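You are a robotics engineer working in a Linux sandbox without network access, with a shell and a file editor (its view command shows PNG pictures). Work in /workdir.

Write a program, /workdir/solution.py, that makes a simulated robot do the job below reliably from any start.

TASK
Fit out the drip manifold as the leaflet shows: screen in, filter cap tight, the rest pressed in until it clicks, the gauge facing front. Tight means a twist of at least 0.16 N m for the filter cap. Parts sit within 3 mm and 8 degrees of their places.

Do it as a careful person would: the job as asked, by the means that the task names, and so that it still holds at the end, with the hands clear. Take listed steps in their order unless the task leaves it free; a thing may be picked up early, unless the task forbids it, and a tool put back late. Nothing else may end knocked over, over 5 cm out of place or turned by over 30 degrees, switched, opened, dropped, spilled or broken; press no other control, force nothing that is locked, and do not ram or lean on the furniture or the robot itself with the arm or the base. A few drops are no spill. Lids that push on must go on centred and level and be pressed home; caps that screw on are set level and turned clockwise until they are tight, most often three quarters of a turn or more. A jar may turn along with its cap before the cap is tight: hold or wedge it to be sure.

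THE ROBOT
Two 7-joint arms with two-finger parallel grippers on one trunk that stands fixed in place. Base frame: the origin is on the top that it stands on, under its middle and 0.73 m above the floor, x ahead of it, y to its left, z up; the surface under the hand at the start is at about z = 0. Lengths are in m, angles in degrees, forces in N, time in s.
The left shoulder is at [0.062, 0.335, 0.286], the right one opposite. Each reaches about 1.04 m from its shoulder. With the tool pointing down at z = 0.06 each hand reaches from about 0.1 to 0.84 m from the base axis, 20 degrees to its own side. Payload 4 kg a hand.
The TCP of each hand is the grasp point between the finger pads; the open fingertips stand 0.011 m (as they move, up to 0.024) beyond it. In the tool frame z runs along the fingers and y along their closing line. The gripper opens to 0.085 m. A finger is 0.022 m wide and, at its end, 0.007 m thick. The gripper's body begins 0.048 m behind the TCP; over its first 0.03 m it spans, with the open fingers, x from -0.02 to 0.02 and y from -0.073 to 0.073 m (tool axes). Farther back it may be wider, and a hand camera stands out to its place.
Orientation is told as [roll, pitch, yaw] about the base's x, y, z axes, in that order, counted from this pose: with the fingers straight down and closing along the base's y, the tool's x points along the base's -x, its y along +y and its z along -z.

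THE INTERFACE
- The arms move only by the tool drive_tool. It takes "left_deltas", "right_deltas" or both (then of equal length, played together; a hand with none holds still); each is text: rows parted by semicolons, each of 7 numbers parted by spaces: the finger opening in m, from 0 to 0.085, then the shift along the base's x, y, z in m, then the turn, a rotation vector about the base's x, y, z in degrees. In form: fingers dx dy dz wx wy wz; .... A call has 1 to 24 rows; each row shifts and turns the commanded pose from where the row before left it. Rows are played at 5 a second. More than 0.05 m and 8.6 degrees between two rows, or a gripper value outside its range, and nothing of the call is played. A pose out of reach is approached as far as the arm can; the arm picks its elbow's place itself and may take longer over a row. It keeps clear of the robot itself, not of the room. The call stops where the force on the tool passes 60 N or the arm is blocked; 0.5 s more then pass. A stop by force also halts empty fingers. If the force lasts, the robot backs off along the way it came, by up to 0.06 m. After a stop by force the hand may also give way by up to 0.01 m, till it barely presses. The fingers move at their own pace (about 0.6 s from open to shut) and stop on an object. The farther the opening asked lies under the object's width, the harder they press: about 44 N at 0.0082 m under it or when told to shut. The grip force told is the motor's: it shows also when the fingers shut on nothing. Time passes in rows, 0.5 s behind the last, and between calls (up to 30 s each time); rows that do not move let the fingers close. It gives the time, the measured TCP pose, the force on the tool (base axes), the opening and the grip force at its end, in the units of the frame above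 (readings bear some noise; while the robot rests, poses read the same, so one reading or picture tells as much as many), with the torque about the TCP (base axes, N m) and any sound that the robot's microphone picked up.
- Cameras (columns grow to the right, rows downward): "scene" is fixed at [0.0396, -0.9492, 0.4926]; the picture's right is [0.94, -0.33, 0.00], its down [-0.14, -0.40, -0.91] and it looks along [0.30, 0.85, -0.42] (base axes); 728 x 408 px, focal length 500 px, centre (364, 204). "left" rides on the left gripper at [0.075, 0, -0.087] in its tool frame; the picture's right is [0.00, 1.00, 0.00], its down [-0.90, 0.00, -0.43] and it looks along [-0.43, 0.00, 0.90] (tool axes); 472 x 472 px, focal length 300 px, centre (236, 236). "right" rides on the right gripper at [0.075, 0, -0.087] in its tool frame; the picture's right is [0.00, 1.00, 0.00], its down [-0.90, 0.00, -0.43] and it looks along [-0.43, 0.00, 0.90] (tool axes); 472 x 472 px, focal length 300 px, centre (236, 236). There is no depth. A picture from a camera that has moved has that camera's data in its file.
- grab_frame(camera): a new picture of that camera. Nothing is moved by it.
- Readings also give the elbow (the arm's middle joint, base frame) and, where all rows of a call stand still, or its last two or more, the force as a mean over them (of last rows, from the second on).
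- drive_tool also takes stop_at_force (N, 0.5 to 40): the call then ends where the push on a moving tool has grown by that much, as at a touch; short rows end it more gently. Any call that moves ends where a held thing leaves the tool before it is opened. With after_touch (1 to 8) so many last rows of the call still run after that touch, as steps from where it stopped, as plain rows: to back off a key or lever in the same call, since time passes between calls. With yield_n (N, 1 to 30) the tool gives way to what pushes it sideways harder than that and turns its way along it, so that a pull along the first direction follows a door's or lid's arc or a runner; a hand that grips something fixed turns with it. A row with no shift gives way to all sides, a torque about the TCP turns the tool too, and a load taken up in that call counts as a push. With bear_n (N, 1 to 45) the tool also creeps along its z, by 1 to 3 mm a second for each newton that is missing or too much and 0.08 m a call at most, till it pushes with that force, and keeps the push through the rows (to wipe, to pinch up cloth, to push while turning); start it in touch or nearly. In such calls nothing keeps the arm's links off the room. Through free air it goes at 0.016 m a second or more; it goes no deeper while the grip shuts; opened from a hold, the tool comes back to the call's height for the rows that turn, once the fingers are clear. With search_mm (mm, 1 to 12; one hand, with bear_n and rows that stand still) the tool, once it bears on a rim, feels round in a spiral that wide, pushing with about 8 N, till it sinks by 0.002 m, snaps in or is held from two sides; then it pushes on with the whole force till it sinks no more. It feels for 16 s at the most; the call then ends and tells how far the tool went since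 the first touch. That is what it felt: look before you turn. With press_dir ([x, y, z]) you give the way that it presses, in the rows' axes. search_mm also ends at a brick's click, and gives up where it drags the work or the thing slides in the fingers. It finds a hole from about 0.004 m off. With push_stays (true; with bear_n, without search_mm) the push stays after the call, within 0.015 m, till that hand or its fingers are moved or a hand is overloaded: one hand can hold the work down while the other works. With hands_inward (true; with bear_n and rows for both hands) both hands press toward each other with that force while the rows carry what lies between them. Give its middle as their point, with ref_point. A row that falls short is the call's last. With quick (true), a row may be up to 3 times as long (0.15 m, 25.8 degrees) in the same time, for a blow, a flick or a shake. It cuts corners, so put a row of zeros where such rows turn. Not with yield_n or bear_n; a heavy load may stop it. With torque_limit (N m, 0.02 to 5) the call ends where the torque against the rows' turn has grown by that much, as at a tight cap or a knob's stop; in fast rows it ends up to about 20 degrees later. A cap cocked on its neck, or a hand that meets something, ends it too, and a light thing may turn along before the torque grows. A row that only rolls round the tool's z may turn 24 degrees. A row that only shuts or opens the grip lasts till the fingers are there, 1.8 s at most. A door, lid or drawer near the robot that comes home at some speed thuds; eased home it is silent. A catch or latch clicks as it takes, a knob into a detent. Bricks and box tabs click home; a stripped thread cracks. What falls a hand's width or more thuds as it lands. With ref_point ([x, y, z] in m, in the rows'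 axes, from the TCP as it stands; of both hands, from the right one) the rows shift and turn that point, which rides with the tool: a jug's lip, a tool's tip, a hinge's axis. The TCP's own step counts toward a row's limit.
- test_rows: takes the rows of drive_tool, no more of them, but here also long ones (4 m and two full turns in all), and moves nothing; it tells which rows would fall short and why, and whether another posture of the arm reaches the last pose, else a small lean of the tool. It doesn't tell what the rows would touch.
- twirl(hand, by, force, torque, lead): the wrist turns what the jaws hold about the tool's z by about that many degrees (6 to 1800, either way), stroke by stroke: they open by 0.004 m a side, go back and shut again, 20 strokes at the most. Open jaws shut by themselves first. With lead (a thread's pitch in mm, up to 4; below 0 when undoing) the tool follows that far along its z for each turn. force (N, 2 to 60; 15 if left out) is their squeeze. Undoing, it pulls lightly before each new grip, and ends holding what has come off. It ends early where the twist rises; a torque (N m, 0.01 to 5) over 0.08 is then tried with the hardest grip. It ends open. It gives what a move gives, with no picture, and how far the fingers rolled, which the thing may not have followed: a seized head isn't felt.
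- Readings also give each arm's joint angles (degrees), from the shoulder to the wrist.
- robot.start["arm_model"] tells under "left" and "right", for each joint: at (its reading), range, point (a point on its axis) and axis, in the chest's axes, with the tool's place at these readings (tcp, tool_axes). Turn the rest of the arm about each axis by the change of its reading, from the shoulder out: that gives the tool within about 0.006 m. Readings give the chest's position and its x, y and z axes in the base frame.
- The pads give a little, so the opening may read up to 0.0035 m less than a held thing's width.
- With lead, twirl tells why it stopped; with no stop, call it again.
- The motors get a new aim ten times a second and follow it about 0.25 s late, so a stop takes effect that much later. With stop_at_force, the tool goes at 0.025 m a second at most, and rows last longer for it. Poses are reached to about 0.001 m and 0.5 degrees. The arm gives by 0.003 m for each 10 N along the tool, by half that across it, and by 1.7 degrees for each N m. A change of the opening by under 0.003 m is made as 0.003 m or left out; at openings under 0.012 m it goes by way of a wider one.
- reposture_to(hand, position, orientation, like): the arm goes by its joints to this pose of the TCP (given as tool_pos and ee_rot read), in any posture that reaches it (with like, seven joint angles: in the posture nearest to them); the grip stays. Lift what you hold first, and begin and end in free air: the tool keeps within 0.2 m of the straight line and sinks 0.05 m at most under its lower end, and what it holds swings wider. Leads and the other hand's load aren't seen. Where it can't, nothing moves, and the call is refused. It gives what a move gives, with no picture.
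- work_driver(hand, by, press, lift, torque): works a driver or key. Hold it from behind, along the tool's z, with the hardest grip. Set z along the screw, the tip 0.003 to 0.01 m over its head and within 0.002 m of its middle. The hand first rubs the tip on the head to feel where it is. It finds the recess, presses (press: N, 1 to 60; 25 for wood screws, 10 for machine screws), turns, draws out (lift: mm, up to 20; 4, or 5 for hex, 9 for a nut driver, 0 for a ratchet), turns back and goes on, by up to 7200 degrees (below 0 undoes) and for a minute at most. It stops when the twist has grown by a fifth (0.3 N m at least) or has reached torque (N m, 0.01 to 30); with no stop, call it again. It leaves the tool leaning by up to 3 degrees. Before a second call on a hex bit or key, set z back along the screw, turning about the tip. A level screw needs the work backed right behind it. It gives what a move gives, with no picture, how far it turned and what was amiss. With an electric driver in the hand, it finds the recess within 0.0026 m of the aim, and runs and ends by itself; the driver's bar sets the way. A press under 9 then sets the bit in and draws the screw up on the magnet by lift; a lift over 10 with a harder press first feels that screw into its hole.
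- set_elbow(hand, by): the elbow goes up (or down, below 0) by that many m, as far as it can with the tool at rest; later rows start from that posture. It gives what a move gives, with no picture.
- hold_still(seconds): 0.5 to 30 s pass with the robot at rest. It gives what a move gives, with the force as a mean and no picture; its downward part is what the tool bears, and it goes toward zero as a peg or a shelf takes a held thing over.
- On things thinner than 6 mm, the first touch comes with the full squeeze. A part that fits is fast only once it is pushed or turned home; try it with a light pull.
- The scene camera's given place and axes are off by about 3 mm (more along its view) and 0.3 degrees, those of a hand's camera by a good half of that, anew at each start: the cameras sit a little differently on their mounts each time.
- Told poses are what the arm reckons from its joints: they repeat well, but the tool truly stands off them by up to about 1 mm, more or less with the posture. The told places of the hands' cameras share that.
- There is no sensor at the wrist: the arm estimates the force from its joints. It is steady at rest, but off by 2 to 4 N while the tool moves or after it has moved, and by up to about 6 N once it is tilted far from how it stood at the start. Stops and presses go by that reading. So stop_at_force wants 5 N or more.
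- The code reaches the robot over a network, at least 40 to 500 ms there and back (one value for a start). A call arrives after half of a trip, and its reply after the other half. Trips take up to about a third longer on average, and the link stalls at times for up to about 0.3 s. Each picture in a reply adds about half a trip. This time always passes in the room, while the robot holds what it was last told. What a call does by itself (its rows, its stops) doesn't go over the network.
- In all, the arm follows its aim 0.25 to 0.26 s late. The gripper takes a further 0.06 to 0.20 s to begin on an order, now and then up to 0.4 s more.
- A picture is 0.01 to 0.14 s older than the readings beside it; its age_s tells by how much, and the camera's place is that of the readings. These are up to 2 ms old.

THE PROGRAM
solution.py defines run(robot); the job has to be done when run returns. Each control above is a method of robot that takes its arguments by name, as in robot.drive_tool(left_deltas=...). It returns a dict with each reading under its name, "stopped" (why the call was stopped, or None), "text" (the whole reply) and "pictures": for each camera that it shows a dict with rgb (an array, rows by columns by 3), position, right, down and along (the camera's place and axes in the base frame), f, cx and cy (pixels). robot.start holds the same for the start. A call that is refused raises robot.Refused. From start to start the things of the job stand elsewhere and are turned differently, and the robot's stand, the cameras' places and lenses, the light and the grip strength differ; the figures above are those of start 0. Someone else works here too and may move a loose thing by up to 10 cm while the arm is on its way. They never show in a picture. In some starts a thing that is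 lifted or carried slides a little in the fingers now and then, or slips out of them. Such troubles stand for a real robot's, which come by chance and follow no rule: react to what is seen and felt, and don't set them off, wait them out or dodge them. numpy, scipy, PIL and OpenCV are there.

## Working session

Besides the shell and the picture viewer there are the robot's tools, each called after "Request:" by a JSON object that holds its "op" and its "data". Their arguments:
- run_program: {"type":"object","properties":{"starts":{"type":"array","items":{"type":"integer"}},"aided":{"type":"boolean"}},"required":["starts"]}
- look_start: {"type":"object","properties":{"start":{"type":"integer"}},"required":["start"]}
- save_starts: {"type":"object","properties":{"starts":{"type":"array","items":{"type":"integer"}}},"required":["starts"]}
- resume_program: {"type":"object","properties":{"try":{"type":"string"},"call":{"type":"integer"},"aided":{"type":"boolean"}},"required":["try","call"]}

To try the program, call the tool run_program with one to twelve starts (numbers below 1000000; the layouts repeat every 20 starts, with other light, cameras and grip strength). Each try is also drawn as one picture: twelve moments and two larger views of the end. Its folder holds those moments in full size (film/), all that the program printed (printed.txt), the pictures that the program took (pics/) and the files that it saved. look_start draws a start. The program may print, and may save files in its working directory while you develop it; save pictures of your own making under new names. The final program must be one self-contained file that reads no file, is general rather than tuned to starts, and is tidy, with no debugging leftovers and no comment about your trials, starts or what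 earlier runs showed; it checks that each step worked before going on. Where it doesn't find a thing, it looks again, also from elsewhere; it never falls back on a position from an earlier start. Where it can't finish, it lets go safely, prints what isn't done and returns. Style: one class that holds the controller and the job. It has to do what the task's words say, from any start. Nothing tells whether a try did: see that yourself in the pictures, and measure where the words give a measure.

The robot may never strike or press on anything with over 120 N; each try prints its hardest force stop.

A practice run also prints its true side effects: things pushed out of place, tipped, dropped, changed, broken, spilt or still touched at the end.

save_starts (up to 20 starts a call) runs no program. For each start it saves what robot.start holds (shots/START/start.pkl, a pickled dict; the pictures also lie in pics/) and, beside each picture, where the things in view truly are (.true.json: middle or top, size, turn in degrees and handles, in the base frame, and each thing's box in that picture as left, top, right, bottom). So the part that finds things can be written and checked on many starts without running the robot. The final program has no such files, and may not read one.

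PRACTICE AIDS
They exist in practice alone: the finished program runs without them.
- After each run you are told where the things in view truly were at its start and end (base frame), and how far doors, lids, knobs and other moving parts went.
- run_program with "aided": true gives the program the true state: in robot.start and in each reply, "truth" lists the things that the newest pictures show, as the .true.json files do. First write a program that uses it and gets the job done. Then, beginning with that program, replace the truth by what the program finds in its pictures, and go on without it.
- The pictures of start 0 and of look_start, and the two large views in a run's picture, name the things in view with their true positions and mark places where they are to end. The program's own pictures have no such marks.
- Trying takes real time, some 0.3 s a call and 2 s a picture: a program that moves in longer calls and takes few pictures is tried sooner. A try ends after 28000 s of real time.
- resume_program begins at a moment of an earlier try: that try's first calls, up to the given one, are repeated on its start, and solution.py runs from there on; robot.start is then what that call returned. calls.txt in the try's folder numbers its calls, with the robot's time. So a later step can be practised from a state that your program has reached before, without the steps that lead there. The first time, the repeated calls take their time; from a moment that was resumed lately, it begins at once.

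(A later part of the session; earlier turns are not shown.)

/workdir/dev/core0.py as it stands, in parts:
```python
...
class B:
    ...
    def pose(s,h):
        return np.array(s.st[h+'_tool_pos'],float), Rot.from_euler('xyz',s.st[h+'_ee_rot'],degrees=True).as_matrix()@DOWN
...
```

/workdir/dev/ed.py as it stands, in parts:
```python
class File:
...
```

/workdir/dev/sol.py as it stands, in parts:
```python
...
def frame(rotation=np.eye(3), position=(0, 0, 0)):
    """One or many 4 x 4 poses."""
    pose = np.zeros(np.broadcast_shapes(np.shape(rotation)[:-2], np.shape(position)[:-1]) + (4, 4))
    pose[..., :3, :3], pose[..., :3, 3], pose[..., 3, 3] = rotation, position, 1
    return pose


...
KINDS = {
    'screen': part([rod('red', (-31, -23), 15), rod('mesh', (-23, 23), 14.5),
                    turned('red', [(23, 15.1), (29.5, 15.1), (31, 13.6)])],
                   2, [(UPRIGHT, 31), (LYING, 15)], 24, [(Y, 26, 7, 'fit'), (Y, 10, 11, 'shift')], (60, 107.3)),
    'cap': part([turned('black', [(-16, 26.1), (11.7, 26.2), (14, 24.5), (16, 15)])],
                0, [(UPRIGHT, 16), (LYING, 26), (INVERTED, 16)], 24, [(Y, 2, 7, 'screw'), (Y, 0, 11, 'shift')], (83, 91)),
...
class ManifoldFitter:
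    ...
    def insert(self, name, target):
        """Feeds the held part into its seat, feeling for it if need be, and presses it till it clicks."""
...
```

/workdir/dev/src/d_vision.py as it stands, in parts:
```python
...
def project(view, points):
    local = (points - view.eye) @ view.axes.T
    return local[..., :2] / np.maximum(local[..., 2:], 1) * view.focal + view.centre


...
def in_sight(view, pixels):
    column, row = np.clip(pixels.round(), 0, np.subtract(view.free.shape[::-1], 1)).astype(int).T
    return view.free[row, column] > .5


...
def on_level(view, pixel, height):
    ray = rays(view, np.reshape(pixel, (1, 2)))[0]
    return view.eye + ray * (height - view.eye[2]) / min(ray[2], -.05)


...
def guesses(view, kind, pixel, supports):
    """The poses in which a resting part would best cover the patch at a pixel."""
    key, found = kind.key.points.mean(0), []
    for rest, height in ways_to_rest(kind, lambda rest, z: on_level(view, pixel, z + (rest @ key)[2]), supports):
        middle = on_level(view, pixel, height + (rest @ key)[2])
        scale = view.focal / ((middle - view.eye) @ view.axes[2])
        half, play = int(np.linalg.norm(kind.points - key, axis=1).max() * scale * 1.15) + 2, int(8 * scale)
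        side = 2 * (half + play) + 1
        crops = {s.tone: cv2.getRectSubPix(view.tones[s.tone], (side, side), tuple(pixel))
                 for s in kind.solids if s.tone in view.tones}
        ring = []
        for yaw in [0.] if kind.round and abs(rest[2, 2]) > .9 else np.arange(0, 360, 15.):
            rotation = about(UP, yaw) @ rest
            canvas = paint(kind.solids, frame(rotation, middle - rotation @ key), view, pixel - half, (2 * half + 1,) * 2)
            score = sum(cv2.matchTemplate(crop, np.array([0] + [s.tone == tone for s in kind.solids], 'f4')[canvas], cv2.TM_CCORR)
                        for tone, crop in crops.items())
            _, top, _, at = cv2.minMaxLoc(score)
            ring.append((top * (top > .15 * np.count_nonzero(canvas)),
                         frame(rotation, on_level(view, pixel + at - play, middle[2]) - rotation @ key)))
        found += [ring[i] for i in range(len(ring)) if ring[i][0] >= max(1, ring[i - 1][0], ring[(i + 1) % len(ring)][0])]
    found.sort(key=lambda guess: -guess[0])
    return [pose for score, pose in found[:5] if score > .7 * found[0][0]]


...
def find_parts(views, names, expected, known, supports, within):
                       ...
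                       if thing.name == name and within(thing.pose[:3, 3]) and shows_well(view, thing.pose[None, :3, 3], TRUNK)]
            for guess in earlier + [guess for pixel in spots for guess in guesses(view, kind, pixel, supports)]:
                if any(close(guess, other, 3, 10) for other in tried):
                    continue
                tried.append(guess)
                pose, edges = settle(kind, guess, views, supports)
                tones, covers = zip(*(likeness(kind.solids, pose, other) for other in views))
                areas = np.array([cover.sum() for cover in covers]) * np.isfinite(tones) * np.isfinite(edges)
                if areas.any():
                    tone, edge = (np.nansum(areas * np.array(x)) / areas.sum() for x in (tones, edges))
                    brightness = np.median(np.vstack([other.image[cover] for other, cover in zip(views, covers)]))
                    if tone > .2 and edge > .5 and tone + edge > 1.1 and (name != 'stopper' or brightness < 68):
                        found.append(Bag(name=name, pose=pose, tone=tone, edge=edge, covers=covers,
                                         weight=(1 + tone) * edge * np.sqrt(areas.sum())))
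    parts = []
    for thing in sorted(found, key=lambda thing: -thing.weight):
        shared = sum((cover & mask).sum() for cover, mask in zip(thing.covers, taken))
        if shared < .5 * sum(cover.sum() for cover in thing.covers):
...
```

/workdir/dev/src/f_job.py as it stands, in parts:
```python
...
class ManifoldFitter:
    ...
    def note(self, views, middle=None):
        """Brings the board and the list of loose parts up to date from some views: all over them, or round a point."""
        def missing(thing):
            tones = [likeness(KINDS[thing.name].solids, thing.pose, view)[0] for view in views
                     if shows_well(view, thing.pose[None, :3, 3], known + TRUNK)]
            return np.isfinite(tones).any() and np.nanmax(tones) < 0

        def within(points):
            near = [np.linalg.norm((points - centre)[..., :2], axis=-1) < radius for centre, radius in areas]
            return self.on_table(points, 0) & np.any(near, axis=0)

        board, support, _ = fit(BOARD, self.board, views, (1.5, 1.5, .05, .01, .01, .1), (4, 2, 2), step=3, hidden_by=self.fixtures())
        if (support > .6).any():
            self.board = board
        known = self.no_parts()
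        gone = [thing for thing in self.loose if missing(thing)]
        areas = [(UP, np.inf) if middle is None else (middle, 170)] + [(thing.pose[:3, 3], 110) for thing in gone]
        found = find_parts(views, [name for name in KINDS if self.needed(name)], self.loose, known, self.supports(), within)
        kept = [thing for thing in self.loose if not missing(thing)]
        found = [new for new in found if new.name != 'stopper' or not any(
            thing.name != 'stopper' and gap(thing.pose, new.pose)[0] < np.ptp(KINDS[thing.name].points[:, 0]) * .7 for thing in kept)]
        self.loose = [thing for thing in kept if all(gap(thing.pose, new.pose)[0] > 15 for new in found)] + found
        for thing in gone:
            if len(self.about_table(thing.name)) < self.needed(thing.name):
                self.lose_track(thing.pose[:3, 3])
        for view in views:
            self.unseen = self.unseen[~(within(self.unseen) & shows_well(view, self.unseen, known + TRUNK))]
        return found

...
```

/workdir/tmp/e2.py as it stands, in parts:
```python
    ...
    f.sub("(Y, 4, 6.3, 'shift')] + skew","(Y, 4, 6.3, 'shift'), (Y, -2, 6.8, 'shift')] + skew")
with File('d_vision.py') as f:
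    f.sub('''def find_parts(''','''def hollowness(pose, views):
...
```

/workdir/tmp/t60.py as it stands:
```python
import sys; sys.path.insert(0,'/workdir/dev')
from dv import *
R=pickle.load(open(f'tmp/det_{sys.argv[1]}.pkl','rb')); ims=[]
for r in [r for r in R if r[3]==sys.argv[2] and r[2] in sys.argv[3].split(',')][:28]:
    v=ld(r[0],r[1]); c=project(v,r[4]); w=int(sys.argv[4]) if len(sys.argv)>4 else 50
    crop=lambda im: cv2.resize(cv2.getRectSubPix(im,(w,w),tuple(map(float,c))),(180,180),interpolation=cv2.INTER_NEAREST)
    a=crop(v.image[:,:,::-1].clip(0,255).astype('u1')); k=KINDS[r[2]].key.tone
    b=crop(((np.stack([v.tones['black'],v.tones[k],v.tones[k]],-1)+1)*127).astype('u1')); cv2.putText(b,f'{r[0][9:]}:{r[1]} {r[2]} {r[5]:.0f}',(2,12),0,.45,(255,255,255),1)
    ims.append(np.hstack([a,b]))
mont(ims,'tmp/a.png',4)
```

```bash
cd /workdir && sed -n 401,800p dev/src/f_job.py
```

```text
                some = (all_grasps.widths[grasp] == width) & (efforts.min(0) < np.inf)
                efforts[:, some] += crowding(maps, gripper_skin(width, PLAY), poses[some])
            for h, effort in enumerate(efforts):
                order = np.argsort(-effort)
                costs[h, owner[variant[order]], grasp[order]] = effort[order]
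                best[h, owner[variant[order]], grasp[order]] = poses[order]
        return costs, best

    def free_placements(self, kind, near, rests, maps):
        """Ways to put a part down on clear patches of the mat, near a point or between the arms, with drawbacks."""
        taken = cv2.distanceTransform((abs(maps[0][0] - MAT_TOP - GAPS[0][2]) < .5).astype('u1'), cv2.DIST_L2, 5)
        spots = self.board[:2, 3] + list(product(range(-140, 141, 20), range(-400, 401, 20)))
        room = taken[tuple((spots - MAP_CORNER).astype(int).T)] - np.linalg.norm(kind.points, axis=1).max()
        from_shoulder = np.min([np.linalg.norm(spots - at[:2], axis=1) for at in SHOULDER.values()], axis=0)
        merit = np.minimum(room, 55) + np.minimum(from_shoulder, 330) / 5 - np.linalg.norm(spots - near[:2], axis=1) / 10
        chosen = []
        for count, ranking in ((4, -merit), (6, abs(spots[:, 1]) / 2 - merit)):
            for i in np.argsort(ranking):
                if room[i] > 15 and len(chosen) < count and all(np.linalg.norm(spots[i] - spots[j]) > 70 for j in chosen):
                    chosen.append(i)
        return (np.repeat(merit[chosen[0]] - merit[chosen], len(rests)) / 40,
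                np.array([frame(rest, (*spots[i], MAT_TOP + height)) for i in chosen for rest, height in rests]))

    def round_seat(self, place, without=None):
        """The obstacles round a place on the manifold, without what the part is to be fitted to."""
        spot = carry(self.manifold, np.array([(*place, PORT_TOP)]))[0]
        return [s for s in self.obstacles(without) if np.linalg.norm((s.points.mean(0) - spot)[:2]) > 3]

    def plan(self, thing, place, quick=False, aside=False):
        """The hand and grasp to take a part with, and the tool's pose at its seat or at a spot for a new grasp."""
        name, options = thing.name, grasps(thing.name)
        maps, seat = relief(self.obstacles(thing)), self.manifold @ seat_pose(name, place)
        pick, pick_poses = self.grasp_costs(name, [thing.pose], options.costs < np.inf, maps)
        pick = pick + options.costs + [[[.7 * (hand != self.hand)]] for hand in SIDE]
        final, final_poses = self.grasp_costs(name, [seat], options.fits, relief(self.round_seat(place, thing)))
        total, targets, seats = pick + final + (np.inf if aside else 0), final_poses, True
        if quick and total.min() > 4:
            total = pick + 4
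        elif total.min() > 4 and pick.min() < np.inf:
            drawback, placements = self.free_placements(KINDS[name], thing.pose[:3, 3], ways_to_put_down(KINDS[name]), maps)
            there, there_poses = self.grasp_costs(name, placements, (pick < pick.min() + 3).any((0, 1)) | ~options.skew, maps)
            take = there + options.costs + [[[.5 * (hand != pick.min((1, 2)).argmin())]] for hand in (0, 1)]
            topples = (placements[:, 2, 2] > .9) & bool(KINDS[name].topples)
            take[:, topples] = np.inf
            onward = drawback + 1 + np.where(topples, 8, (take + final).min((0, 2)))
            onward = np.minimum(onward, drawback + 1 + (take + (there + onward[:, None]).min(1, keepdims=True)).min((0, 2)))
            tipped = np.array([abs(placement[2, :3] @ thing.pose[2, :3]) < .7 for placement in placements])
            detour = pick + there + onward[:, None] + np.where(tipped[:, None] & options.skew, np.inf, 0)
            if detour.min() < total.min():
                total, targets, seats = detour, there_poses, False
        h, p, g = np.unravel_index(total.argmin(), total.shape)
        return Bag(hand=list(SIDE)[h], cost=total[h, p, g], pick=pick_poses[h, 0, g], target=targets[h, p, g], seats=seats,
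                   grasp=options.poses[g], width=options.widths[g], skew=options.skew[g])

    def plan_shove(self, thing):
        """The hand and the tool's first and last pose for pushing a part to where it is easier to grasp, or None."""
        options, middle, cloud = grasps(thing.name), thing.pose[:3, 3], gripper_skin(SHUT + 2)
        maps, with_part, supports = relief(self.obstacles(thing)), relief(self.obstacles()), self.supports()
        lengthwise = np.degrees(np.arctan2(*self.manifold[1::-1, 0]))
        shifts = ways_out(thing, self.obstacles(thing), np.r_[np.arange(0., 360, 22.5), lengthwise, lengthwise + 180])
        shifts = np.vstack([np.zeros(3), shifts[self.on_table(middle + shifts, 30)]])
        ease = self.grasp_costs(thing.name, shifted(thing.pose, shifts), options.costs < np.inf, maps)[0] + options.costs
        falls = [min(grounds(supports, point, 8)) < min(grounds(supports, middle, 8)) for point in middle + shifts]
        ease = ease.min((0, 2)).clip(0, 15) + np.linalg.norm(shifts, axis=1) / 100 + 4 * np.array(falls)
        weighed, best = {}, (ease[0] + 3, None)
        for i in np.argsort(ease[1:]) + 1:
            if ease[i] < best[0]:
                way = unit(shifts[i]).round(4)
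                if tuple(way) not in weighed:
                    starts, slack, drawback = pushes(thing, way)
                    weighed[tuple(way)] = starts, slack, drawback + crowding(with_part, cloud, starts)
                starts, slack, drawback = weighed[tuple(way)]
                for hand in SIDE:
                    costs = drawback + self.effort(hand, starts) + self.effort(hand, shifted(starts, shifts[i]))
                    for j in [j for j in np.argsort(costs)[:20] if costs[j] < np.inf]:
                        path = shifted(starts[j], np.linspace(0, shifts[i] + slack[j] * way, 15))
                        cost = ease[i] + (costs[j] + crowding(maps, cloud, path).max() + (hand != self.hand)) / 3
                        if cost < best[0]:
                            best = cost, Bag(hand=hand, start=path[0], end=path[-1], shift=shifts[i])
        return best[1]

    # ---- handling

    def ample_opening(self, width, pose, solids, plays=(13, 10, 7)):
        """The widest opening, a little over a part's width, that there is room for."""
        maps = relief(solids)
        plays = [play for play in plays if crowding(maps, gripper_skin(width, play + 2), pose[None])[0] < np.inf]
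        return min(width + max(plays, default=PLAY), OPEN)

    def approach(self, thing, views, place, aside):
        """Brings the open fingers over a part and looks once more. Gives the plan, with its pick brought up to date."""
        kind = KINDS[thing.name]
        for _ in range(3):
            plan, before = self.plan(thing, place, aside=aside), thing.pose
            if plan.cost == np.inf:
                raise LookupError(f'the {thing.name} cannot be grasped where it is')
            self.use(plan.hand)
            self.opening[self.hand] = self.ample_opening(plan.width, plan.pick, self.obstacles(thing))
            self.travel(shifted(plan.pick, 42 * UP))
            views = views + [self.picture()]
            thing.pose, support = settle(kind, before, views, self.supports())
            if support[-1] < .35:
                self.failed.append(plan.pick)
                thing.pose = before
                break
            swing = (np.degrees(np.cross(before[:3, 2], thing.pose[:3, 2])) if kind.round
                     else turn_vector(thing.pose[:3, :3] @ before[:3, :3].T))
            shift = thing.pose[:3, 3] - before[:3, 3]
            if np.linalg.norm(swing) < 6 and np.linalg.norm(shift) < 3:
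                plan.pick = frame(turn(swing * UP), before[:3, 3] + shift * (1, 1, 0)) @ shifted(plan.pick, -before[:3, 3])
                return plan
        if kind.barbed:
            self.catch(thing)
        raise RuntimeError(f'the {thing.name} was no longer where it had been seen')

    def catch(self, thing):
        """Watches a small part that has moved. If it keeps creeping, grips ahead of it, to be laid aside."""
        options, solids, track = grasps(thing.name), self.obstacles(thing), []
        maps, others = relief(solids), [other for other in self.loose if other is not thing]
        for _ in range(7):
            view, now = self.picture(), self.state['t']
            found = [new for new in find_parts([view], [thing.name], [thing], self.no_parts(), self.supports(),
                                               lambda point: np.linalg.norm(point - thing.pose[:3, 3]) < 130)
                     if all(gap(new.pose, other.pose)[0] > 15 for other in others)]
            if not found:
                return
            thing.pose = min(found, key=lambda new: gap(new.pose, thing.pose)[0]).pose
            track.append(np.r_[now, thing.pose[:2, 3], 0])
            step = track[-1] - track[-2:][0]
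            if len(track) == 2 and np.linalg.norm(step[1:]) < 3:
                return
            ahead = shifted(thing.pose, (step[1:] / max(step[0], 1) * 4).clip(-20, 20))
            costs, poses = (x[list(SIDE).index(self.hand), 0] for x in self.grasp_costs(thing.name, [ahead], options.costs < np.inf, maps))
            if costs.min() == np.inf:
                continue
            swing = 3 - (poses[:, :3, :3] * self.tool()[:3, :3]).sum((1, 2))
            pick = poses[np.argmin(costs + options.costs / 5 + 10 * swing)]
            if len(track) > 2 and close(self.tool(), shifted(pick, 36 * UP), 18, 18):
                if self.move(pick, 5, stop_at_force=9) and not close(self.tool(), pick, 2, 2):
                    return
                self.fingers(4)
                if self.grip() > 4:
                    self.forget(thing)
                    self.held = Bag(name=thing.name, grasp=np.linalg.inv(ahead) @ pick, found=ahead)
                return
            self.opening[self.hand] = self.ample_opening(30, pick, solids, (30, 20, 10))
            self.travel(shifted(pick, 36 * UP))

    def pick(self, thing, plan):
        self.move(shifted(plan.pick, 28 * UP))
        if self.lower(plan.pick, 9) and not close(self.tool(), plan.pick, 2, 2):
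            self.failed.append(plan.pick)
            raise RuntimeError(f'the fingers met something beside the {thing.name}')
        self.fingers(4 if plan.skew else plan.width - (12 if plan.seats and thing.name not in ('screen', 'cap') else 6))
        if self.grip() < 4 or not (11 if plan.skew else plan.width - 5) < self.width() < plan.width + 2.5:
            self.failed.append(plan.pick)
            self.fingers(max(self.width(), plan.width) + PLAY)
            raise RuntimeError(f'the {thing.name} was not gripped as planned')
        self.forget(thing)
        self.held = Bag(name=thing.name, grasp=plan.grasp, found=plan.pick @ np.linalg.inv(plan.grasp))
        self.lift(30, 12)

    def shove(self, thing):
        """Pushes a part out of a tight spot with the fingers shut. Tells whether there was a way to."""
        plan = self.plan_shove(thing)
        if plan:
            self.use(plan.hand)
            self.opening[self.hand] = SHUT
            self.travel(shifted(plan.start, 30 * UP))
            self.failed.append(plan.start)
            if self.lower(plan.start, 9) and not close(self.tool(), plan.start, 2, 2):
                raise RuntimeError(f'the fingers met something beside the {thing.name}')
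            self.move(plan.end, 5, stop_at_force=10)
            thing.pose = shifted(thing.pose, plan.shift + (self.tool() - plan.end)[:3, 3])
            self.move(shifted(self.tool(), 45 * UP - 5 * unit(plan.shift)), 12)
        return plan is not None

    def release(self, solids):
        width, self.held = round(self.width()) + 1, None
        self.fingers(self.ample_opening(width, self.tool(), solids))

    def put_down(self, target):
        """Sets the held part down loose and lifts the hand off it."""
        name, grasp = self.held.name, self.held.grasp
        self.travel(shifted(target, 15 * UP))
        self.lower(target)
        self.release(self.obstacles())
        self.loose.append(Bag(name=name, pose=levelled(KINDS[name], self.tool() @ np.linalg.inv(grasp))))
        self.lift(45, 15)

    def lay_aside(self):
        """Puts the held part down on a clear patch, the same way up as it was found."""
        kind, found, maps = KINDS[self.held.name], self.held.found, relief(self.obstacles())
        rests = [(about(UP, yaw) @ found[:3, :3], -(kind.points @ found[2, :3]).min()) for yaw in np.arange(0, 360, 30.)]
        drawback, placements = self.free_placements(kind, found[:3, 3], rests, maps)
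        poses = placements @ self.held.grasp
        tight = crowding(maps, gripper_skin(round(self.width()), PLAY), shifted(poses, UP))
        self.put_down(self.easiest(poses, drawback + self.effort(self.hand, poses) + tight))

    def line_up(self, name, target):
        """Holds the part over its seat and sees how both lie. Gives the tool's pose for the seated part."""
        kind = KINDS[name]
        self.travel(shifted(target, (kind.entry - kind.seat + 12) * UP))
        view, tool = self.picture(), self.tool()
        expected = tool @ np.linalg.inv(self.held.grasp)
        pose, support = fit_held(kind, expected, tool[:3, 1], view)
        if not support > .35 or not close(pose, expected, 5, 17):
            raise RuntimeError(f'the {name} has shifted in the fingers')
        view.free *= ~grown(paint(kind.solids, pose, view), 3)
        seat = (target @ np.linalg.inv(self.held.grasp))[:3, 3]
        shift = carry(self.sight_manifold(view) @ np.linalg.inv(self.manifold), seat[None])[0] - seat
        sight = unit(seat - view.eye)
        return shifted(target, shift - .75 * (shift @ sight) * sight - .7 * (pose - expected)[:3, 3])

    def push(self, force, rows=6, **options):
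        self.play(np.zeros((rows, 6)), bear_n=force, press_dir=[0, 0, -1], **options)

    def insert(self, name, target):
        """Feeds the held part into its seat, feeling for it if need be, and presses it till it clicks."""
        def above():
            return self.tool()[2, 3] - target[2, 3]

        depth, self.clicked = KINDS[name].entry - KINDS[name].seat, False
        self.move(shifted(target, (depth + 3.5) * UP))
        if not self.move(shifted(target, (depth - 6) * UP), .8, stop_at_force=6):
            self.lower(shifted(target, -1.5 * UP))
        if above() > max(7, depth / 3) and not self.clicked:
            self.push(10, 2, search_mm=4)
        if above() > 3 and not self.clicked:
            self.lower(shifted(self.tool(), -(above() + 1) * UP))
        if not -4 < above() < max(7.5, depth / 3) and not self.clicked:
            raise RuntimeError(f'the {name} did not go in')
        for share in (.65, .9):
            if name != 'screen' and not self.clicked:
                self.push(share * self.grip())

    def holds_cap(self):
        return self.grip() > 4 and self.width() > 40

    def twirl(self, way, ended, **options):
        """Turns the cap one way or the other till a reply tells of the end. Gives how far that was, or 0."""
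        rolled = 0
        for _ in range(4):
            text = self.call('twirl', hand=self.hand, by=1200 * way, force=20, lead=3 * way, **options)['text']
            self.opening[self.hand] = np.clip(self.width() - 6 * self.holds_cap(), SHUT, OPEN)
            rolled += abs(float(text.partition('fingers rolled:')[2].split()[0]))
            if ended(text):
                return rolled
        return 0

    def screw_on(self, target):
        """Sets the held cap on its neck and turns it till it is tight; takes it off again if it sticks halfway."""
        depth, cap = KINDS['cap'].entry - KINDS['cap'].seat, self.held
        self.move(shifted(target, (depth + 8) * UP))
        self.move(target, 1, stop_at_force=6)
        if self.tool()[2, 3] - target[2, 3] > depth + 5:
            raise RuntimeError('the cap did not settle on its neck')
        self.held = None
        if self.twirl(1, lambda text: 'rose to the torque' in text, torque=.27) < 600:
            self.twirl(-1, lambda text: self.grip() > 4)
            self.held = cap if self.holds_cap() else None
            raise RuntimeError('the cap did not come tight at its seat')

    def stands_on_seat(self, name, place):
        """Whether the hand's camera shows the part upright at its place, and the manifold's pose in that view."""
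        kind, view = KINDS[name], self.picture()
        manifold = self.sight_manifold(view)
        pose, support, _ = fit(kind.solids, manifold @ seat_pose(name, place), [view], (.5, .5, 3, 2, 2, 3), (6, 4, 2),
                               wobble=0, step=1.5, hidden_by=placed(MANIFOLD, manifold))
        return support[0] > .4 and likeness([kind.key], pose, view)[0] > 0, manifold

    def see_home(self, name, place):
        """Checks that a part stands in its seat. If it is to click, presses it down with the fingertips till it does."""
        top = seat_pose(name, place)[:3, 3] + KINDS[name].points[:, 2].max() * UP
        yaw, lean = np.array(list(product(range(0, 360, 30), (0, -15, 15, -28, 28))), float).T
        poses = self.manifold @ frame(about(UP, yaw) @ about(Y, lean) @ DOWN, top) @ frame(position=-fingertip(SHUT) * UP)
        costs = abs(lean) / 6 + (yaw % 90 > 0) + crowding(relief(self.round_seat(place)), gripper_skin(SHUT), poses)
        self.use(min(SIDE, key=lambda hand: (costs + self.effort(hand, poses)).min() + 2 * (hand != self.hand)))
        target = self.easiest(poses, costs + self.effort(self.hand, poses))
        self.opening[self.hand] = 50
        self.travel(shifted(target, 35 * UP))
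        there, manifold = self.stands_on_seat(name, place)
        if not there:
            self.lose_track(target[:3, 3])
            raise RuntimeError(f'the {name} does not stand in its seat')
        if name != 'screen':
            target = manifold @ np.linalg.inv(self.manifold) @ target
            self.fingers(SHUT)
            self.move(shifted(target, 12 * UP))
            self.move(shifted(target, -3 * UP), 1.5, stop_at_force=7)
            for force in (32, 45):
                if not self.clicked:
                    self.push(force)
            if not self.clicked:
                self.move(shifted(self.tool(), -2.5 * UP), .5)
            self.lift(40)
            if not self.clicked:
                print(f'The {name} at {place} stands in its seat and was pressed hard, but no click was heard.')

    def take(self, thing, views, place, aside=False):
        """Picks up a part. Gives the tool's pose at its seat, or None if the part has only been moved to a better spot."""
        if self.plan(thing, place, quick=True).cost < 10 or not self.shove(thing):
            plan = self.approach(thing, views, place, aside)
            self.pick(thing, plan)
            if plan.seats:
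                return plan.target
            self.put_down(plan.target)

    def keep_from_rolling_off(self):
        """Moves the dripper that lies closest to the mat's edge further in, before the work can set it rolling."""
        risky = [thing for thing in self.loose if thing.name in DRIPPERS and -2 < self.margin(thing.pose[:3, 3]) < 30]
        if risky:
            sighting = self.look_closely(min(risky, key=lambda thing: self.margin(thing.pose[:3, 3])), PORTS[0])
            return sighting and self.take(*sighting, PORTS[0], aside=True) is None
        return True

    def fit_part(self, name, place):
        """One attempt at a part. Tells whether it is fitted."""
        if self.manifold_lost:
            self.explore()
        if not self.left_at_seat:
            target = self.take(*self.locate(name, place), place)
            if target is None:
                return False
            target = self.line_up(name, target)
            if name == 'cap':
                self.screw_on(target)
                self.lift(45, 15)
                return True
            self.left_at_seat = True
            self.insert(name, target)
            if KINDS[name].barbed and not self.clicked and name not in self.stiff:
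                self.stiff.add(name)
                raise RuntimeError(f'the {name} did not click and may be beside its port')
            self.release(self.round_seat(place))
            self.lift(45, 15)
        self.left_at_seat = False
        if name == 'screen' or not self.clicked:
            self.see_home(name, place)
        self.stiff.discard(name)
        return True

    def set_down_here(self):
        self.lower(shifted(self.tool(), -self.tool()[2, 3] * UP))
        self.release([])
        self.lift(80, 15)

    def recover(self):
        """Gets the hand clear of the work, and puts down what it holds."""
        self.left_at_seat &= not self.held
        for get_rid in (self.lay_aside, self.lay_aside, self.set_down_here):
            try:
                self.lift(np.clip(200 - self.tool()[2, 3], 0, 60), 15)
                return self.held and get_rid()
            except Exception as trouble:
                print(f'While recovering: {trouble}.')

    def persist(self, attempts, action, *arguments):
        """Repeats an action till it tells that it is done, recovering from each setback. Tells whether it got done."""
        for _ in range(attempts):
            try:
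                if action(*arguments):
                    return True
            except Exception as trouble:
                print(f'Setback: {trouble}.')
                self.recover()
                if isinstance(trouble, LookupError):
                    break
        return False

    def do_step(self, name, place):
        self.left_at_seat = False
        if not self.needed(AFTER.get(name)) and self.persist(14, self.fit_part, name, place):
            self.fitted.append((name, place))

    def run(self):
        if self.persist(3, self.explore):
            self.persist(2, self.keep_from_rolling_off)
            for step in STEPS + [SEATS]:
                count = -1
                while count < len(self.fitted):
                    count = len(self.fitted)
                    for seat in step:
                        if seat not in self.fitted:
                            self.do_step(*seat)
        self.recover()
        undone = [f'{name} at {place}' for name, place in SEATS if (name, place) not in self.fitted]
        print('Not done: ' + ', '.join(undone) if undone else 'The manifold is fitted out.')


def run(robot):
    ManifoldFitter(robot).run()
```

```bash
cd /workdir && cat tmp/t59.py && cat dev/dbg.py && cat dev/sum.sh dev/build.py
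```

```text
# single-view detection statistics over logged runs:  t59.py TAG [kinds]
import sys; sys.path.insert(0,'/workdir/dev')
from dv import *
from multiprocessing import Pool
cv2.setNumThreads(1)
NM={'screen':'filter screen','cap':'filter cap','handle':'valve handle','gauge':'pressure gauge','stopper':'black stopper'}
names=sys.argv[2].split(',') if len(sys.argv)>2 else list(KINDS)
def job(run):
    W=ld(run,11); F=fitter(W); F.fitted=[]; out=[]; gains={}
    if not hasattr(W.world,'leaflet') or run=='024_start10':
        F.find_leaflet([ld(run,n) for n in (1,2,3)])
    for n in range(1,12):
        v=ld(run,n)
        if v.world.fitted or v.world.held or v.truth is None: continue
        if run=='024_start18' and v.hand=='left':
            v.image=(v.image*np.array([1.13,.91,.78],'f4')); v.tones=tone_maps(v.image)
        if not v.world.lens[v.hand].any(): v=adjusted(v,F.lens[v.hand])
        known=F.no_parts(); found=find_parts([v],names,[],known,F.supports(),lambda p:F.on_table(p,0)); used=set()
        for name in names:
            for t in v.truth:
                if t['name']!=NM.get(name,name+' dripper'): continue
                p=np.array(t['centre'])*1000; m=[i for i,f in enumerate(found) if f.name==name and np.linalg.norm(f.pose[:3,3]-p)<18]; used|=set(m)
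                if shows_well(v,p[None],known+TRUNK)[0]: out.append((run,n,name,'ok' if m else 'miss',p.round(),np.linalg.norm(p-v.eye),found[m[0]].tone if m else 0,found[m[0]].edge if m else 0,np.linalg.norm((found[m[0]].pose[:3,3]-p)[:2]) if m else 0))
        out+=[(run,n,f.name,'false',f.pose[:3,3].round(),0,f.tone,f.edge,0) for i,f in enumerate(found) if i not in used]
    return out
runs=[r for r in sorted(os.listdir('runs')) if r[:3] in('024','022','020','019') and os.path.exists(f'runs/{r}/v012.pkl')]
runs=list({r[4:]:r for r in runs}.values())
with Pool(2) as P: R=sum(P.map(job,runs,1),[])
pickle.dump(R,open(f'tmp/det_{sys.argv[1]}.pkl','wb'))
for name in names:
    ok=[r for r in R if r[2]==name and r[3]=='ok']; print(name,[sum(r[2]==name and r[3]==k for r in R) for k in('ok','miss','false')],'tone',np.percentile([r[6] for r in ok],[5,25,50]),'edge',np.percentile([r[7] for r in ok],[5,25,50]),'err',np.percentile([r[8] for r in ok],[50,90]))
from collections import Counter
print('miss',Counter((r[0][4:],r[2]) for r in R if r[3]=='miss').most_common(14)); print('false',[(r[0][4:],r[1],r[2],r[4].tolist()) for r in R if r[3]=='false'][:14])


# ======== DEBUG ========
import pickle, time, traceback
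np.set_printoptions(precision=1, suppress=True, linewidth=200)
NM = {'screen': 'filter screen', 'cap': 'filter cap', 'handle': 'valve handle', 'gauge': 'pressure gauge', 'stopper': 'black stopper'}
class Cut(BaseException): pass
class Dbg(ManifoldFitter):
    n = 0; calls = 0; fit = []
    def log(s, *a):
        with open('log.txt', 'a') as f: print('%4d %5.0f' % (s.calls, s.state['t']), *a, file=f)
    def call(s, control, **a):
        s.calls += 1
        if s.calls > 900: raise Cut()
        r = super().call(control, **a); h = s.hand
        ex = [l[:150] for l in r['text'].split('\n') if l and not l.startswith(('left_', 'right_', 'chest', 't:', 'left joints', 'right joints', 'taken'))]
        o = {k: v for k, v in a.items() if not k.endswith('deltas') and k not in ('hand', 'press_dir')}
        if control != 'grab_frame' and (ex or o):
            s.log('     ', control[:5], h[0], o, 'p', s.tool()[:3, 3], 'F', r[h + '_wrist_force'], 'w %.1f g %.0f' % (s.width(), r[h + '_grip_force']), ex)
        if s.board is not None and s.elbow_room('left') < 45: s.log('  ELBOW', round(s.elbow_room('left')))
        return r
    def true(s, name, near):
        l = [t for t in s.state.get('truth', []) if t['name'] == NM.get(name, name + ' dripper')]
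        if not l: return ''
        t = min(l, key=lambda t: np.linalg.norm(np.array(t['centre']) * 1000 - near))
        return 'TRUE-est %s tilt %s' % (np.array(t['centre']) * 1000 - near, t['tilt'])
    def picture(s):
        v = super().picture(); s.n += 1
        d = dict(vars(v)); d.pop('tones'); d['image'] = v.image.astype('f2'); d['free'] = v.free.astype('u1')
        pickle.dump(dict(view=d, tool=s.tool(), truth=s.state.get('truth'), world=s.world()), open('v%03d.pkl' % s.n, 'wb'))
        cv2.imwrite('v%03d.png' % s.n, v.image[:, :, ::-1].clip(0, 255).astype('u1'))
        return v
    def world(s):
        return dict(opening=s.opening, gains=s.gains, lens=s.lens, board=s.board, leaflet=s.leaflet, manifold=s.manifold, hand=s.hand, held=s.held, fitted=s.fitted,
                    failed=s.failed, stiff=s.stiff, unseen=s.unseen, loose=[Bag(name=t.name, pose=t.pose) for t in s.loose])
    def travel(s, target):
        try: super().travel(target)
        except RuntimeError as e:
            s.log('  travel failed', e, 'to', target[:3, 3], 'gap', np.array(gap(s.tool(), target)), 'q', np.round(s.state[s.hand + '_joint angles']), 'want', postures(s.hand, target).round().tolist()); raise
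    def explore(s):
        super().explore(); s.log('board', s.board[:2, 3], 'man', s.manifold[:3, 3], Rotation.from_matrix(s.manifold[:3, :3]).as_euler('xyz', degrees=True), s.lens); return True
    def note(s, views, middle=None):
        f = super().note(views, middle)
        s.log('  v%d note' % s.n, *['%s%s' % (t.name[:3], t.pose[:3, 3].round().astype(int)) for t in f]); return f
    def plan_shove(s, thing):
        t0 = time.process_time(); p = super().plan_shove(thing)
        s.log('  shove', thing.name, thing.pose[:3, 3], p and (p.hand, p.shift, p.start[:3, 3]), '%.1fs' % (time.process_time() - t0)); return p
    def search(s, names):
        miss = [n for n in names if len(s.about_table(n)) < s.needed(n)]
        if miss: s.log('  SEARCH', miss, len(s.unseen))
        super().search(names)
        if miss: s.log('  searched', [n for n in names if len(s.about_table(n)) < s.needed(n)], len(s.unseen))
    def catch(s, thing):
        s.log('  v%d catch' % s.n, thing.name); super().catch(thing); s.log('  v%d caught' % s.n, bool(s.held), thing.pose[:3, 3], 'w %.1f' % s.width())
    def see_home(s, name, place):
        s.log('  see_home', name); super().see_home(name, place)
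    def plan(s, thing, place, quick=False, aside=False):
        t0 = time.process_time(); p = super().plan(thing, place, quick, aside)
        lean = lambda p: round(np.degrees(np.arccos(min(1, -p[2, 2]))))
        if not quick: s.log('  plan', thing.name, thing.pose[:3, 3], 'axis', (thing.pose[:3, 2] * 10).round(), 't%.2f e%.2f' % (thing.tone, thing.edge), s.true(thing.name, thing.pose[:3, 3]), '|', p.hand, 'cost %.1f' % p.cost, 'w', p.width, 'skew' * bool(p.skew), 'lean', lean(p.pick), lean(p.target), 'seats' if p.seats else p.target[:3, 3], '%.1fs' % (time.process_time() - t0))
        return p
    def pick(s, thing, plan):
        super().pick(thing, plan); s.log('  v%d picked w %.1f g %.0f' % (s.n, s.width(), s.grip()), 'q', np.round(s.state[s.hand + '_joint angles']))
    def line_up(s, name, target):
        try: t = super().line_up(name, target); c = (t - target)[:3, 3]
        except RuntimeError: c = None; raise
        finally:
            if s.held and s.fit:
                P = s.tool() @ np.linalg.inv(s.held.grasp); (pose, sup), s.fit[:] = s.fit[0], []
                s.log('  v%d line' % s.n, 'fit', (pose - P)[:3, 3], '%.0fdeg s%.2f' % (gap(pose, P)[1], sup), s.true(name, P[:3, 3]), 'corr', c, 'z %.1f' % target[2, 3], 'q', np.round(s.state[s.hand + '_joint angles']))
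        return t
    def stands_on_seat(s, name, place):
        r = super().stands_on_seat(name, place); s.log('  v%d stands' % s.n, r[0], s.true(name, (s.manifold @ seat_pose(name, place))[:3, 3])); return r
    def recover(s):
        tb = traceback.format_exc().strip().split('\n'); s.log('  SETBACK', tb[-1] if 'RuntimeError' in tb[-1] or 'LookupError' in tb[-1] or len(tb) < 2 else tb[-8:]); super().recover()
    def do_step(s, name, place):
        s.log('STEP', name, place); pickle.dump(s.world(), open('w%d.pkl' % s.calls, 'wb'))
        super().do_step(name, place)
_fh = fit_held
def fit_held(*a):
    Dbg.fit[:] = [_fh(*a)]; return Dbg.fit[0]
def run(robot):
    d = Dbg(robot)
    if RESUME:
        vars(d).update(pickle.loads(bytes.fromhex(RESUME)))
        if d.leaflet is None: d.leaflet = shifted(d.board, (189, 0, 0))
        for name, place in SEATS[:STOP]:
            if (name, place) not in d.fitted: d.do_step(name, place)
    else:
        if STOP: Dbg.do_step = (lambda f: lambda s, n, p: f(s, n, p) if SEATS.index((n, p)) < STOP else None)(Dbg.do_step)
        try: d.run()
        except Cut: print('CUT')
    d.log('END')
RESUME = ''
STOP = None
#!/bin/bash
# sum.sh RUN.. : setbacks and oddities
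for r in "$@"; do echo "== $r: $(tail -1 /workdir/runs/$r/log.txt | cut -c1-12) snaps $(grep -c 'heard: snap' /workdir/runs/$r/log.txt) picks $(grep -c picked /workdir/runs/$r/log.txt)"; grep "SETBACK [^N]\|searched\|shove\|see_home [^s]\|see_home st\|ELBOW\|heard: [^s]\|search_mm\|repos\|blocked" /workdir/runs/$r/log.txt | sed -E 's/ +/ /g; s/RuntimeError: //; s/\{.position.*//' | cut -c1-130 | head -${N:-14}; done
import glob,sys
src=''.join(open(f).read() for f in sorted(glob.glob('/workdir/dev/src/*.py')))
open('/workdir/dev/sol.py','w').write(src)
if len(sys.argv)>1:
    extra=''.join(open(f).read() for f in sys.argv[1:] if f!='final')
    open('/workdir/solution.py','w').write(src+extra)
```

```bash
cd /workdir && cp -r dev/src tmp/src_ctx9 && cat > tmp/e1.py <<'E'
import sys; sys.path.insert(0,'/workdir/dev'); from ed import File
with File('d_vision.py') as f:
    f.sub("""            ring.append((top * (top > .15 * np.count_nonzero(canvas)),
                         frame(rotation, on_level(view, pixel + at - play, middle[2]) - rotation @ key)))""",
"""            ring.append((top, frame(rotation, on_level(view, pixel + at - play, middle[2]) - rotation @ key)))""")
E
python3 tmp/e1.py && python3 dev/build.py && time python3 tmp/t59.py new
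```

```text
screen [18, 4, 10] tone [0.74 0.8  0.96] edge [0.72 0.83 0.87] err [0.66 1.02]
cap [22, 0, 0] tone [0.75 0.82 0.87] edge [0.87 0.93 0.97] err [0.96 1.62]
handle [33, 0, 0] tone [0.82 0.93 0.95] edge [0.66 0.78 0.86] err [2.41 8.22]
gauge [49, 0, 0] tone [0.51 0.7  0.8 ] edge [0.65 0.72 0.79] err [1.08 3.39]
blue [74, 0, 0] tone [0.63 0.71 0.77] edge [0.7  0.77 0.83] err [1.01 2.11]
green [95, 1, 0] tone [0.55 0.69 0.76] edge [0.8  0.9  0.94] err [1.21 2.19]
yellow [85, 1, 0] tone [0.54 0.66 0.73] edge [0.82 0.88 0.92] err [1.12 2.34]
stopper [102, 1, 14] tone [0.62 0.76 0.87] edge [0.78 0.95 1.  ] err [1.32 2.47]
miss [(('start0', 'screen'), 1), (('start5', 'green'), 1), (('start5', 'screen'), 1), (('start20', 'yellow'), 1), (('start20', 'screen'), 1), (('start4', 'stopper'), 1), (('start4', 'screen'), 1)]
false [('start0', 3, 'screen', [400.0, 320.0, 26.0]), ('start3', 2, 'stopper', [351.0, 58.0, 27.0]), ('start3', 3, 'screen', [417.0, 318.0, 24.0]), ('start5', 4, 'stopper', [197.0, -190.0, 8.0]), ('start5', 8, 'stopper', [169.0, -248.0, 8.0]), ('start20', 3, 'screen', [401.0, 319.0, 26.0]), ('start20', 7, 'screen', [409.0, 360.0, 24.0]), ('start20', 10, 'screen', [350.0, 270.0, 26.0]), ('start20', 10, 'stopper', [710.0, 535.0, 8.0]), ('start4', 9, 'screen', [142.0, 274.0, 17.0]), ('start4', 11, 'screen', [359.0, 441.0, 24.0]), ('start6', 5, 'stopper', [409.0, 395.0, 32.0]), ('start7', 3, 'screen', [403.0, 320.0, 24.0]), ('start9', 5, 'stopper', [341.0, -177.0, 18.0])]
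real	1m42.254s
user	3m19.026s
sys	0m0.805s
```

```bash
cd /workdir && python3 tmp/t60.py new false stopper,screen
```

```text
(no output)
```

View /workdir/tmp/a.png

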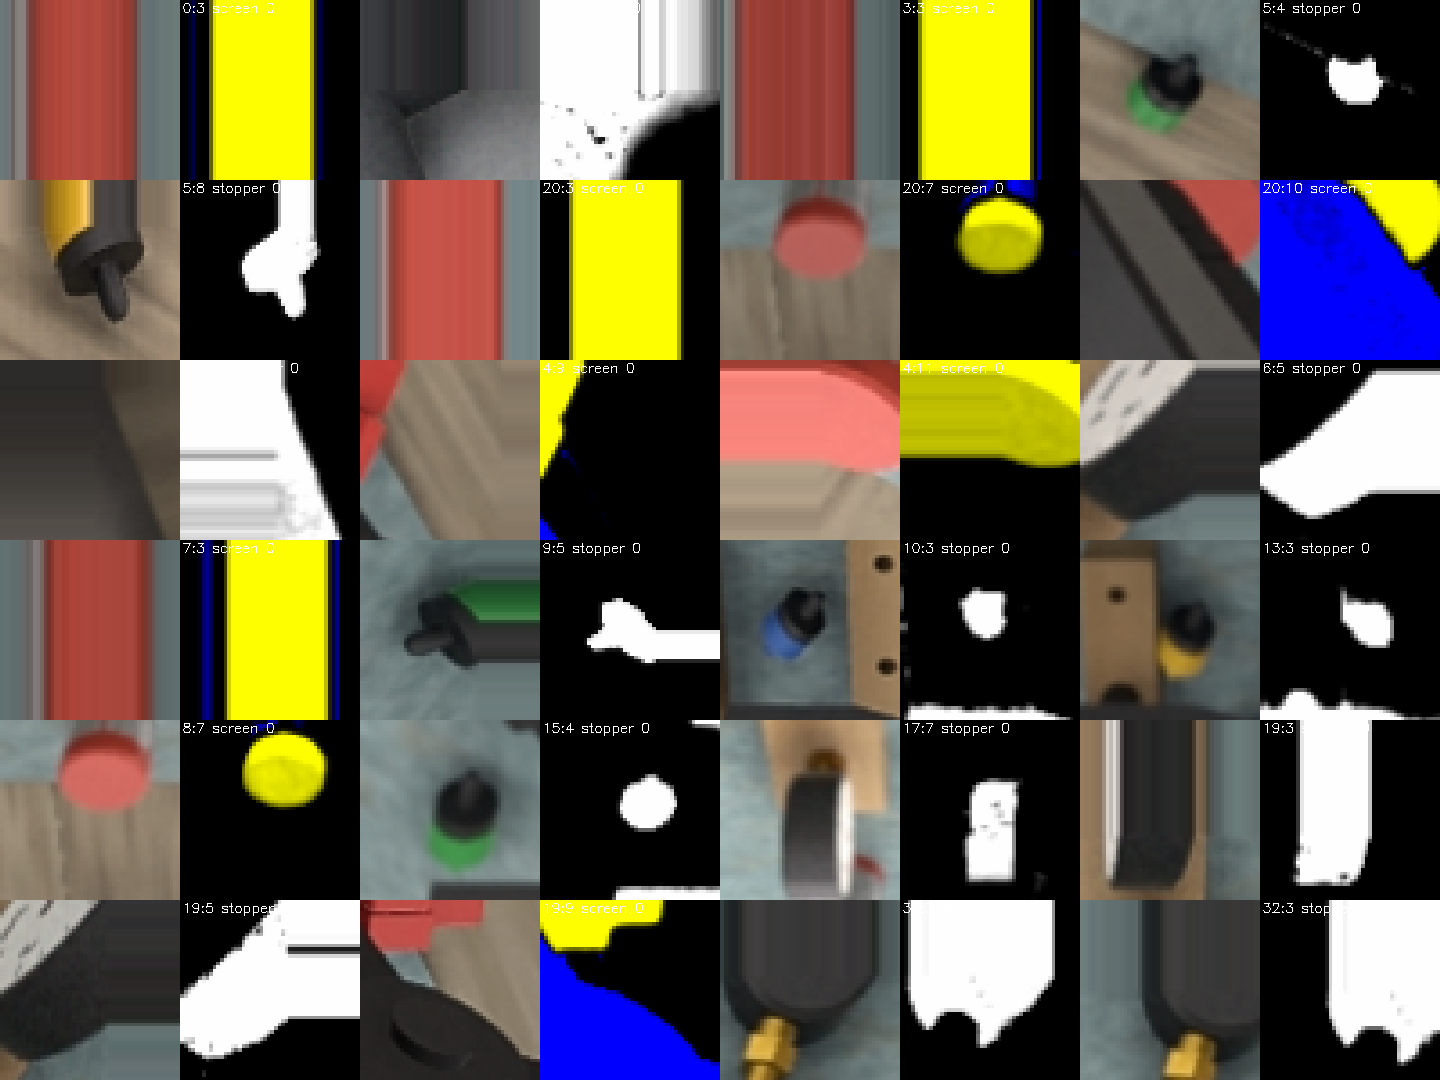

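```bash
cd /workdir && cat > tmp/e1.py <<'E'
import sys; sys.path.insert(0,'/workdir/dev'); from ed import File
with File('d_vision.py') as f:
    f.sub("""                if areas.any():
""","""                if areas.any() and any(in_sight(other, project(other, pose[None, :3, 3])) for other in views):
""")
with File('f_job.py') as f:
    f.sub("""np.ptp(KINDS[thing.name].points[:, 0]) * .7 for thing in kept)]""","""np.ptp(KINDS[thing.name].points[:, 0]) * .7
            for thing in kept + found)]""")
E
python3 tmp/e1.py && python3 dev/build.py && time python3 tmp/t59.py new; cat tmp/t45.py
```

```text
screen [18, 4, 2] tone [0.74 0.8  0.96] edge [0.72 0.83 0.87] err [0.66 1.02]
cap [22, 0, 0] tone [0.75 0.82 0.87] edge [0.87 0.93 0.97] err [0.96 1.62]
handle [33, 0, 0] tone [0.82 0.93 0.95] edge [0.66 0.78 0.86] err [2.41 8.22]
gauge [49, 0, 0] tone [0.51 0.7  0.8 ] edge [0.65 0.72 0.79] err [1.08 3.39]
blue [74, 0, 0] tone [0.63 0.71 0.77] edge [0.7  0.77 0.83] err [1.01 2.11]
green [95, 1, 0] tone [0.55 0.69 0.76] edge [0.8  0.9  0.94] err [1.21 2.19]
yellow [85, 1, 0] tone [0.54 0.66 0.73] edge [0.82 0.88 0.92] err [1.12 2.34]
stopper [102, 1, 10] tone [0.62 0.76 0.87] edge [0.78 0.95 1.  ] err [1.32 2.47]
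miss [(('start0', 'screen'), 1), (('start5', 'green'), 1), (('start5', 'screen'), 1), (('start20', 'yellow'), 1), (('start20', 'screen'), 1), (('start4', 'stopper'), 1), (('start4', 'screen'), 1)]
false [('start5', 4, 'stopper', [197.0, -190.0, 8.0]), ('start5', 8, 'stopper', [169.0, -248.0, 8.0]), ('start1', 3, 'stopper', [280.0, 284.0, 17.0]), ('start20', 7, 'screen', [409.0, 360.0, 24.0]), ('start6', 5, 'stopper', [409.0, 395.0, 32.0]), ('start9', 5, 'stopper', [341.0, -177.0, 18.0]), ('start10', 3, 'stopper', [275.0, -205.0, 17.0]), ('start8', 7, 'screen', [410.0, 409.0, 24.0]), ('start15', 4, 'stopper', [407.0, -178.0, 17.0]), ('start17', 7, 'stopper', [405.0, 431.0, 17.0]), ('start19', 3, 'stopper', [397.0, 285.0, 34.0]), ('start19', 5, 'stopper', [419.0, 301.0, 17.0])]
import sys; sys.path.insert(0,'/workdir/dev')
from dv import *
rng=np.random.default_rng(int(sys.argv[1])); v=ld(sys.argv[2],int(sys.argv[3]))
for name in sys.argv[4].split(','):
  kind=KINDS[name]; place=[p for n,p in SEATS if n==name][0]
  for ri,(rest,h) in enumerate(kind.rests):
    for rep in range(int(sys.argv[5])):
        F=fitter(v); F.loose=[t for t in F.loose if t.name!=name]; F.failed=[]
        H=relief(F.obstacles())[1][1]
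        while True:
            p=F.board[:2,3]+rng.uniform(-1,1,2)*(150,400)
            if headroom(H,kind.points*(1,1,0),frame(position=(*p,14))[None])[0]>0: break
        th=Bag(name=name,pose=levelled(kind,frame(about(UP,rng.uniform(0,360))@rest,(*p,9+h)))); F.loose.append(th); out=[]
        t0=time.time()
        for k in range(6):
            P=F.plan(th,place)
            if P.cost==np.inf: out.append('INF'); break
            out.append('%s%.1f'%(P.hand[0],P.cost)); F.hand=P.hand
            if P.seats: out.append('seat'); break
            th.pose=levelled(kind,P.target@np.linalg.inv(P.grasp)); out.append('>z%+.0f'%th.pose[2,2])
            if name=='gauge' and th.pose[2,2]>.9: th.pose=frame(th.pose[:3,:3]@about(X,78),np.r_[th.pose[:2,3]-25*th.pose[:2,1],18])
        print(name,'rest',ri,p.round(),*out,'%.0fs'%(time.time()-t0))
real	1m34.242s
user	3m5.160s
sys	0m0.431s
```

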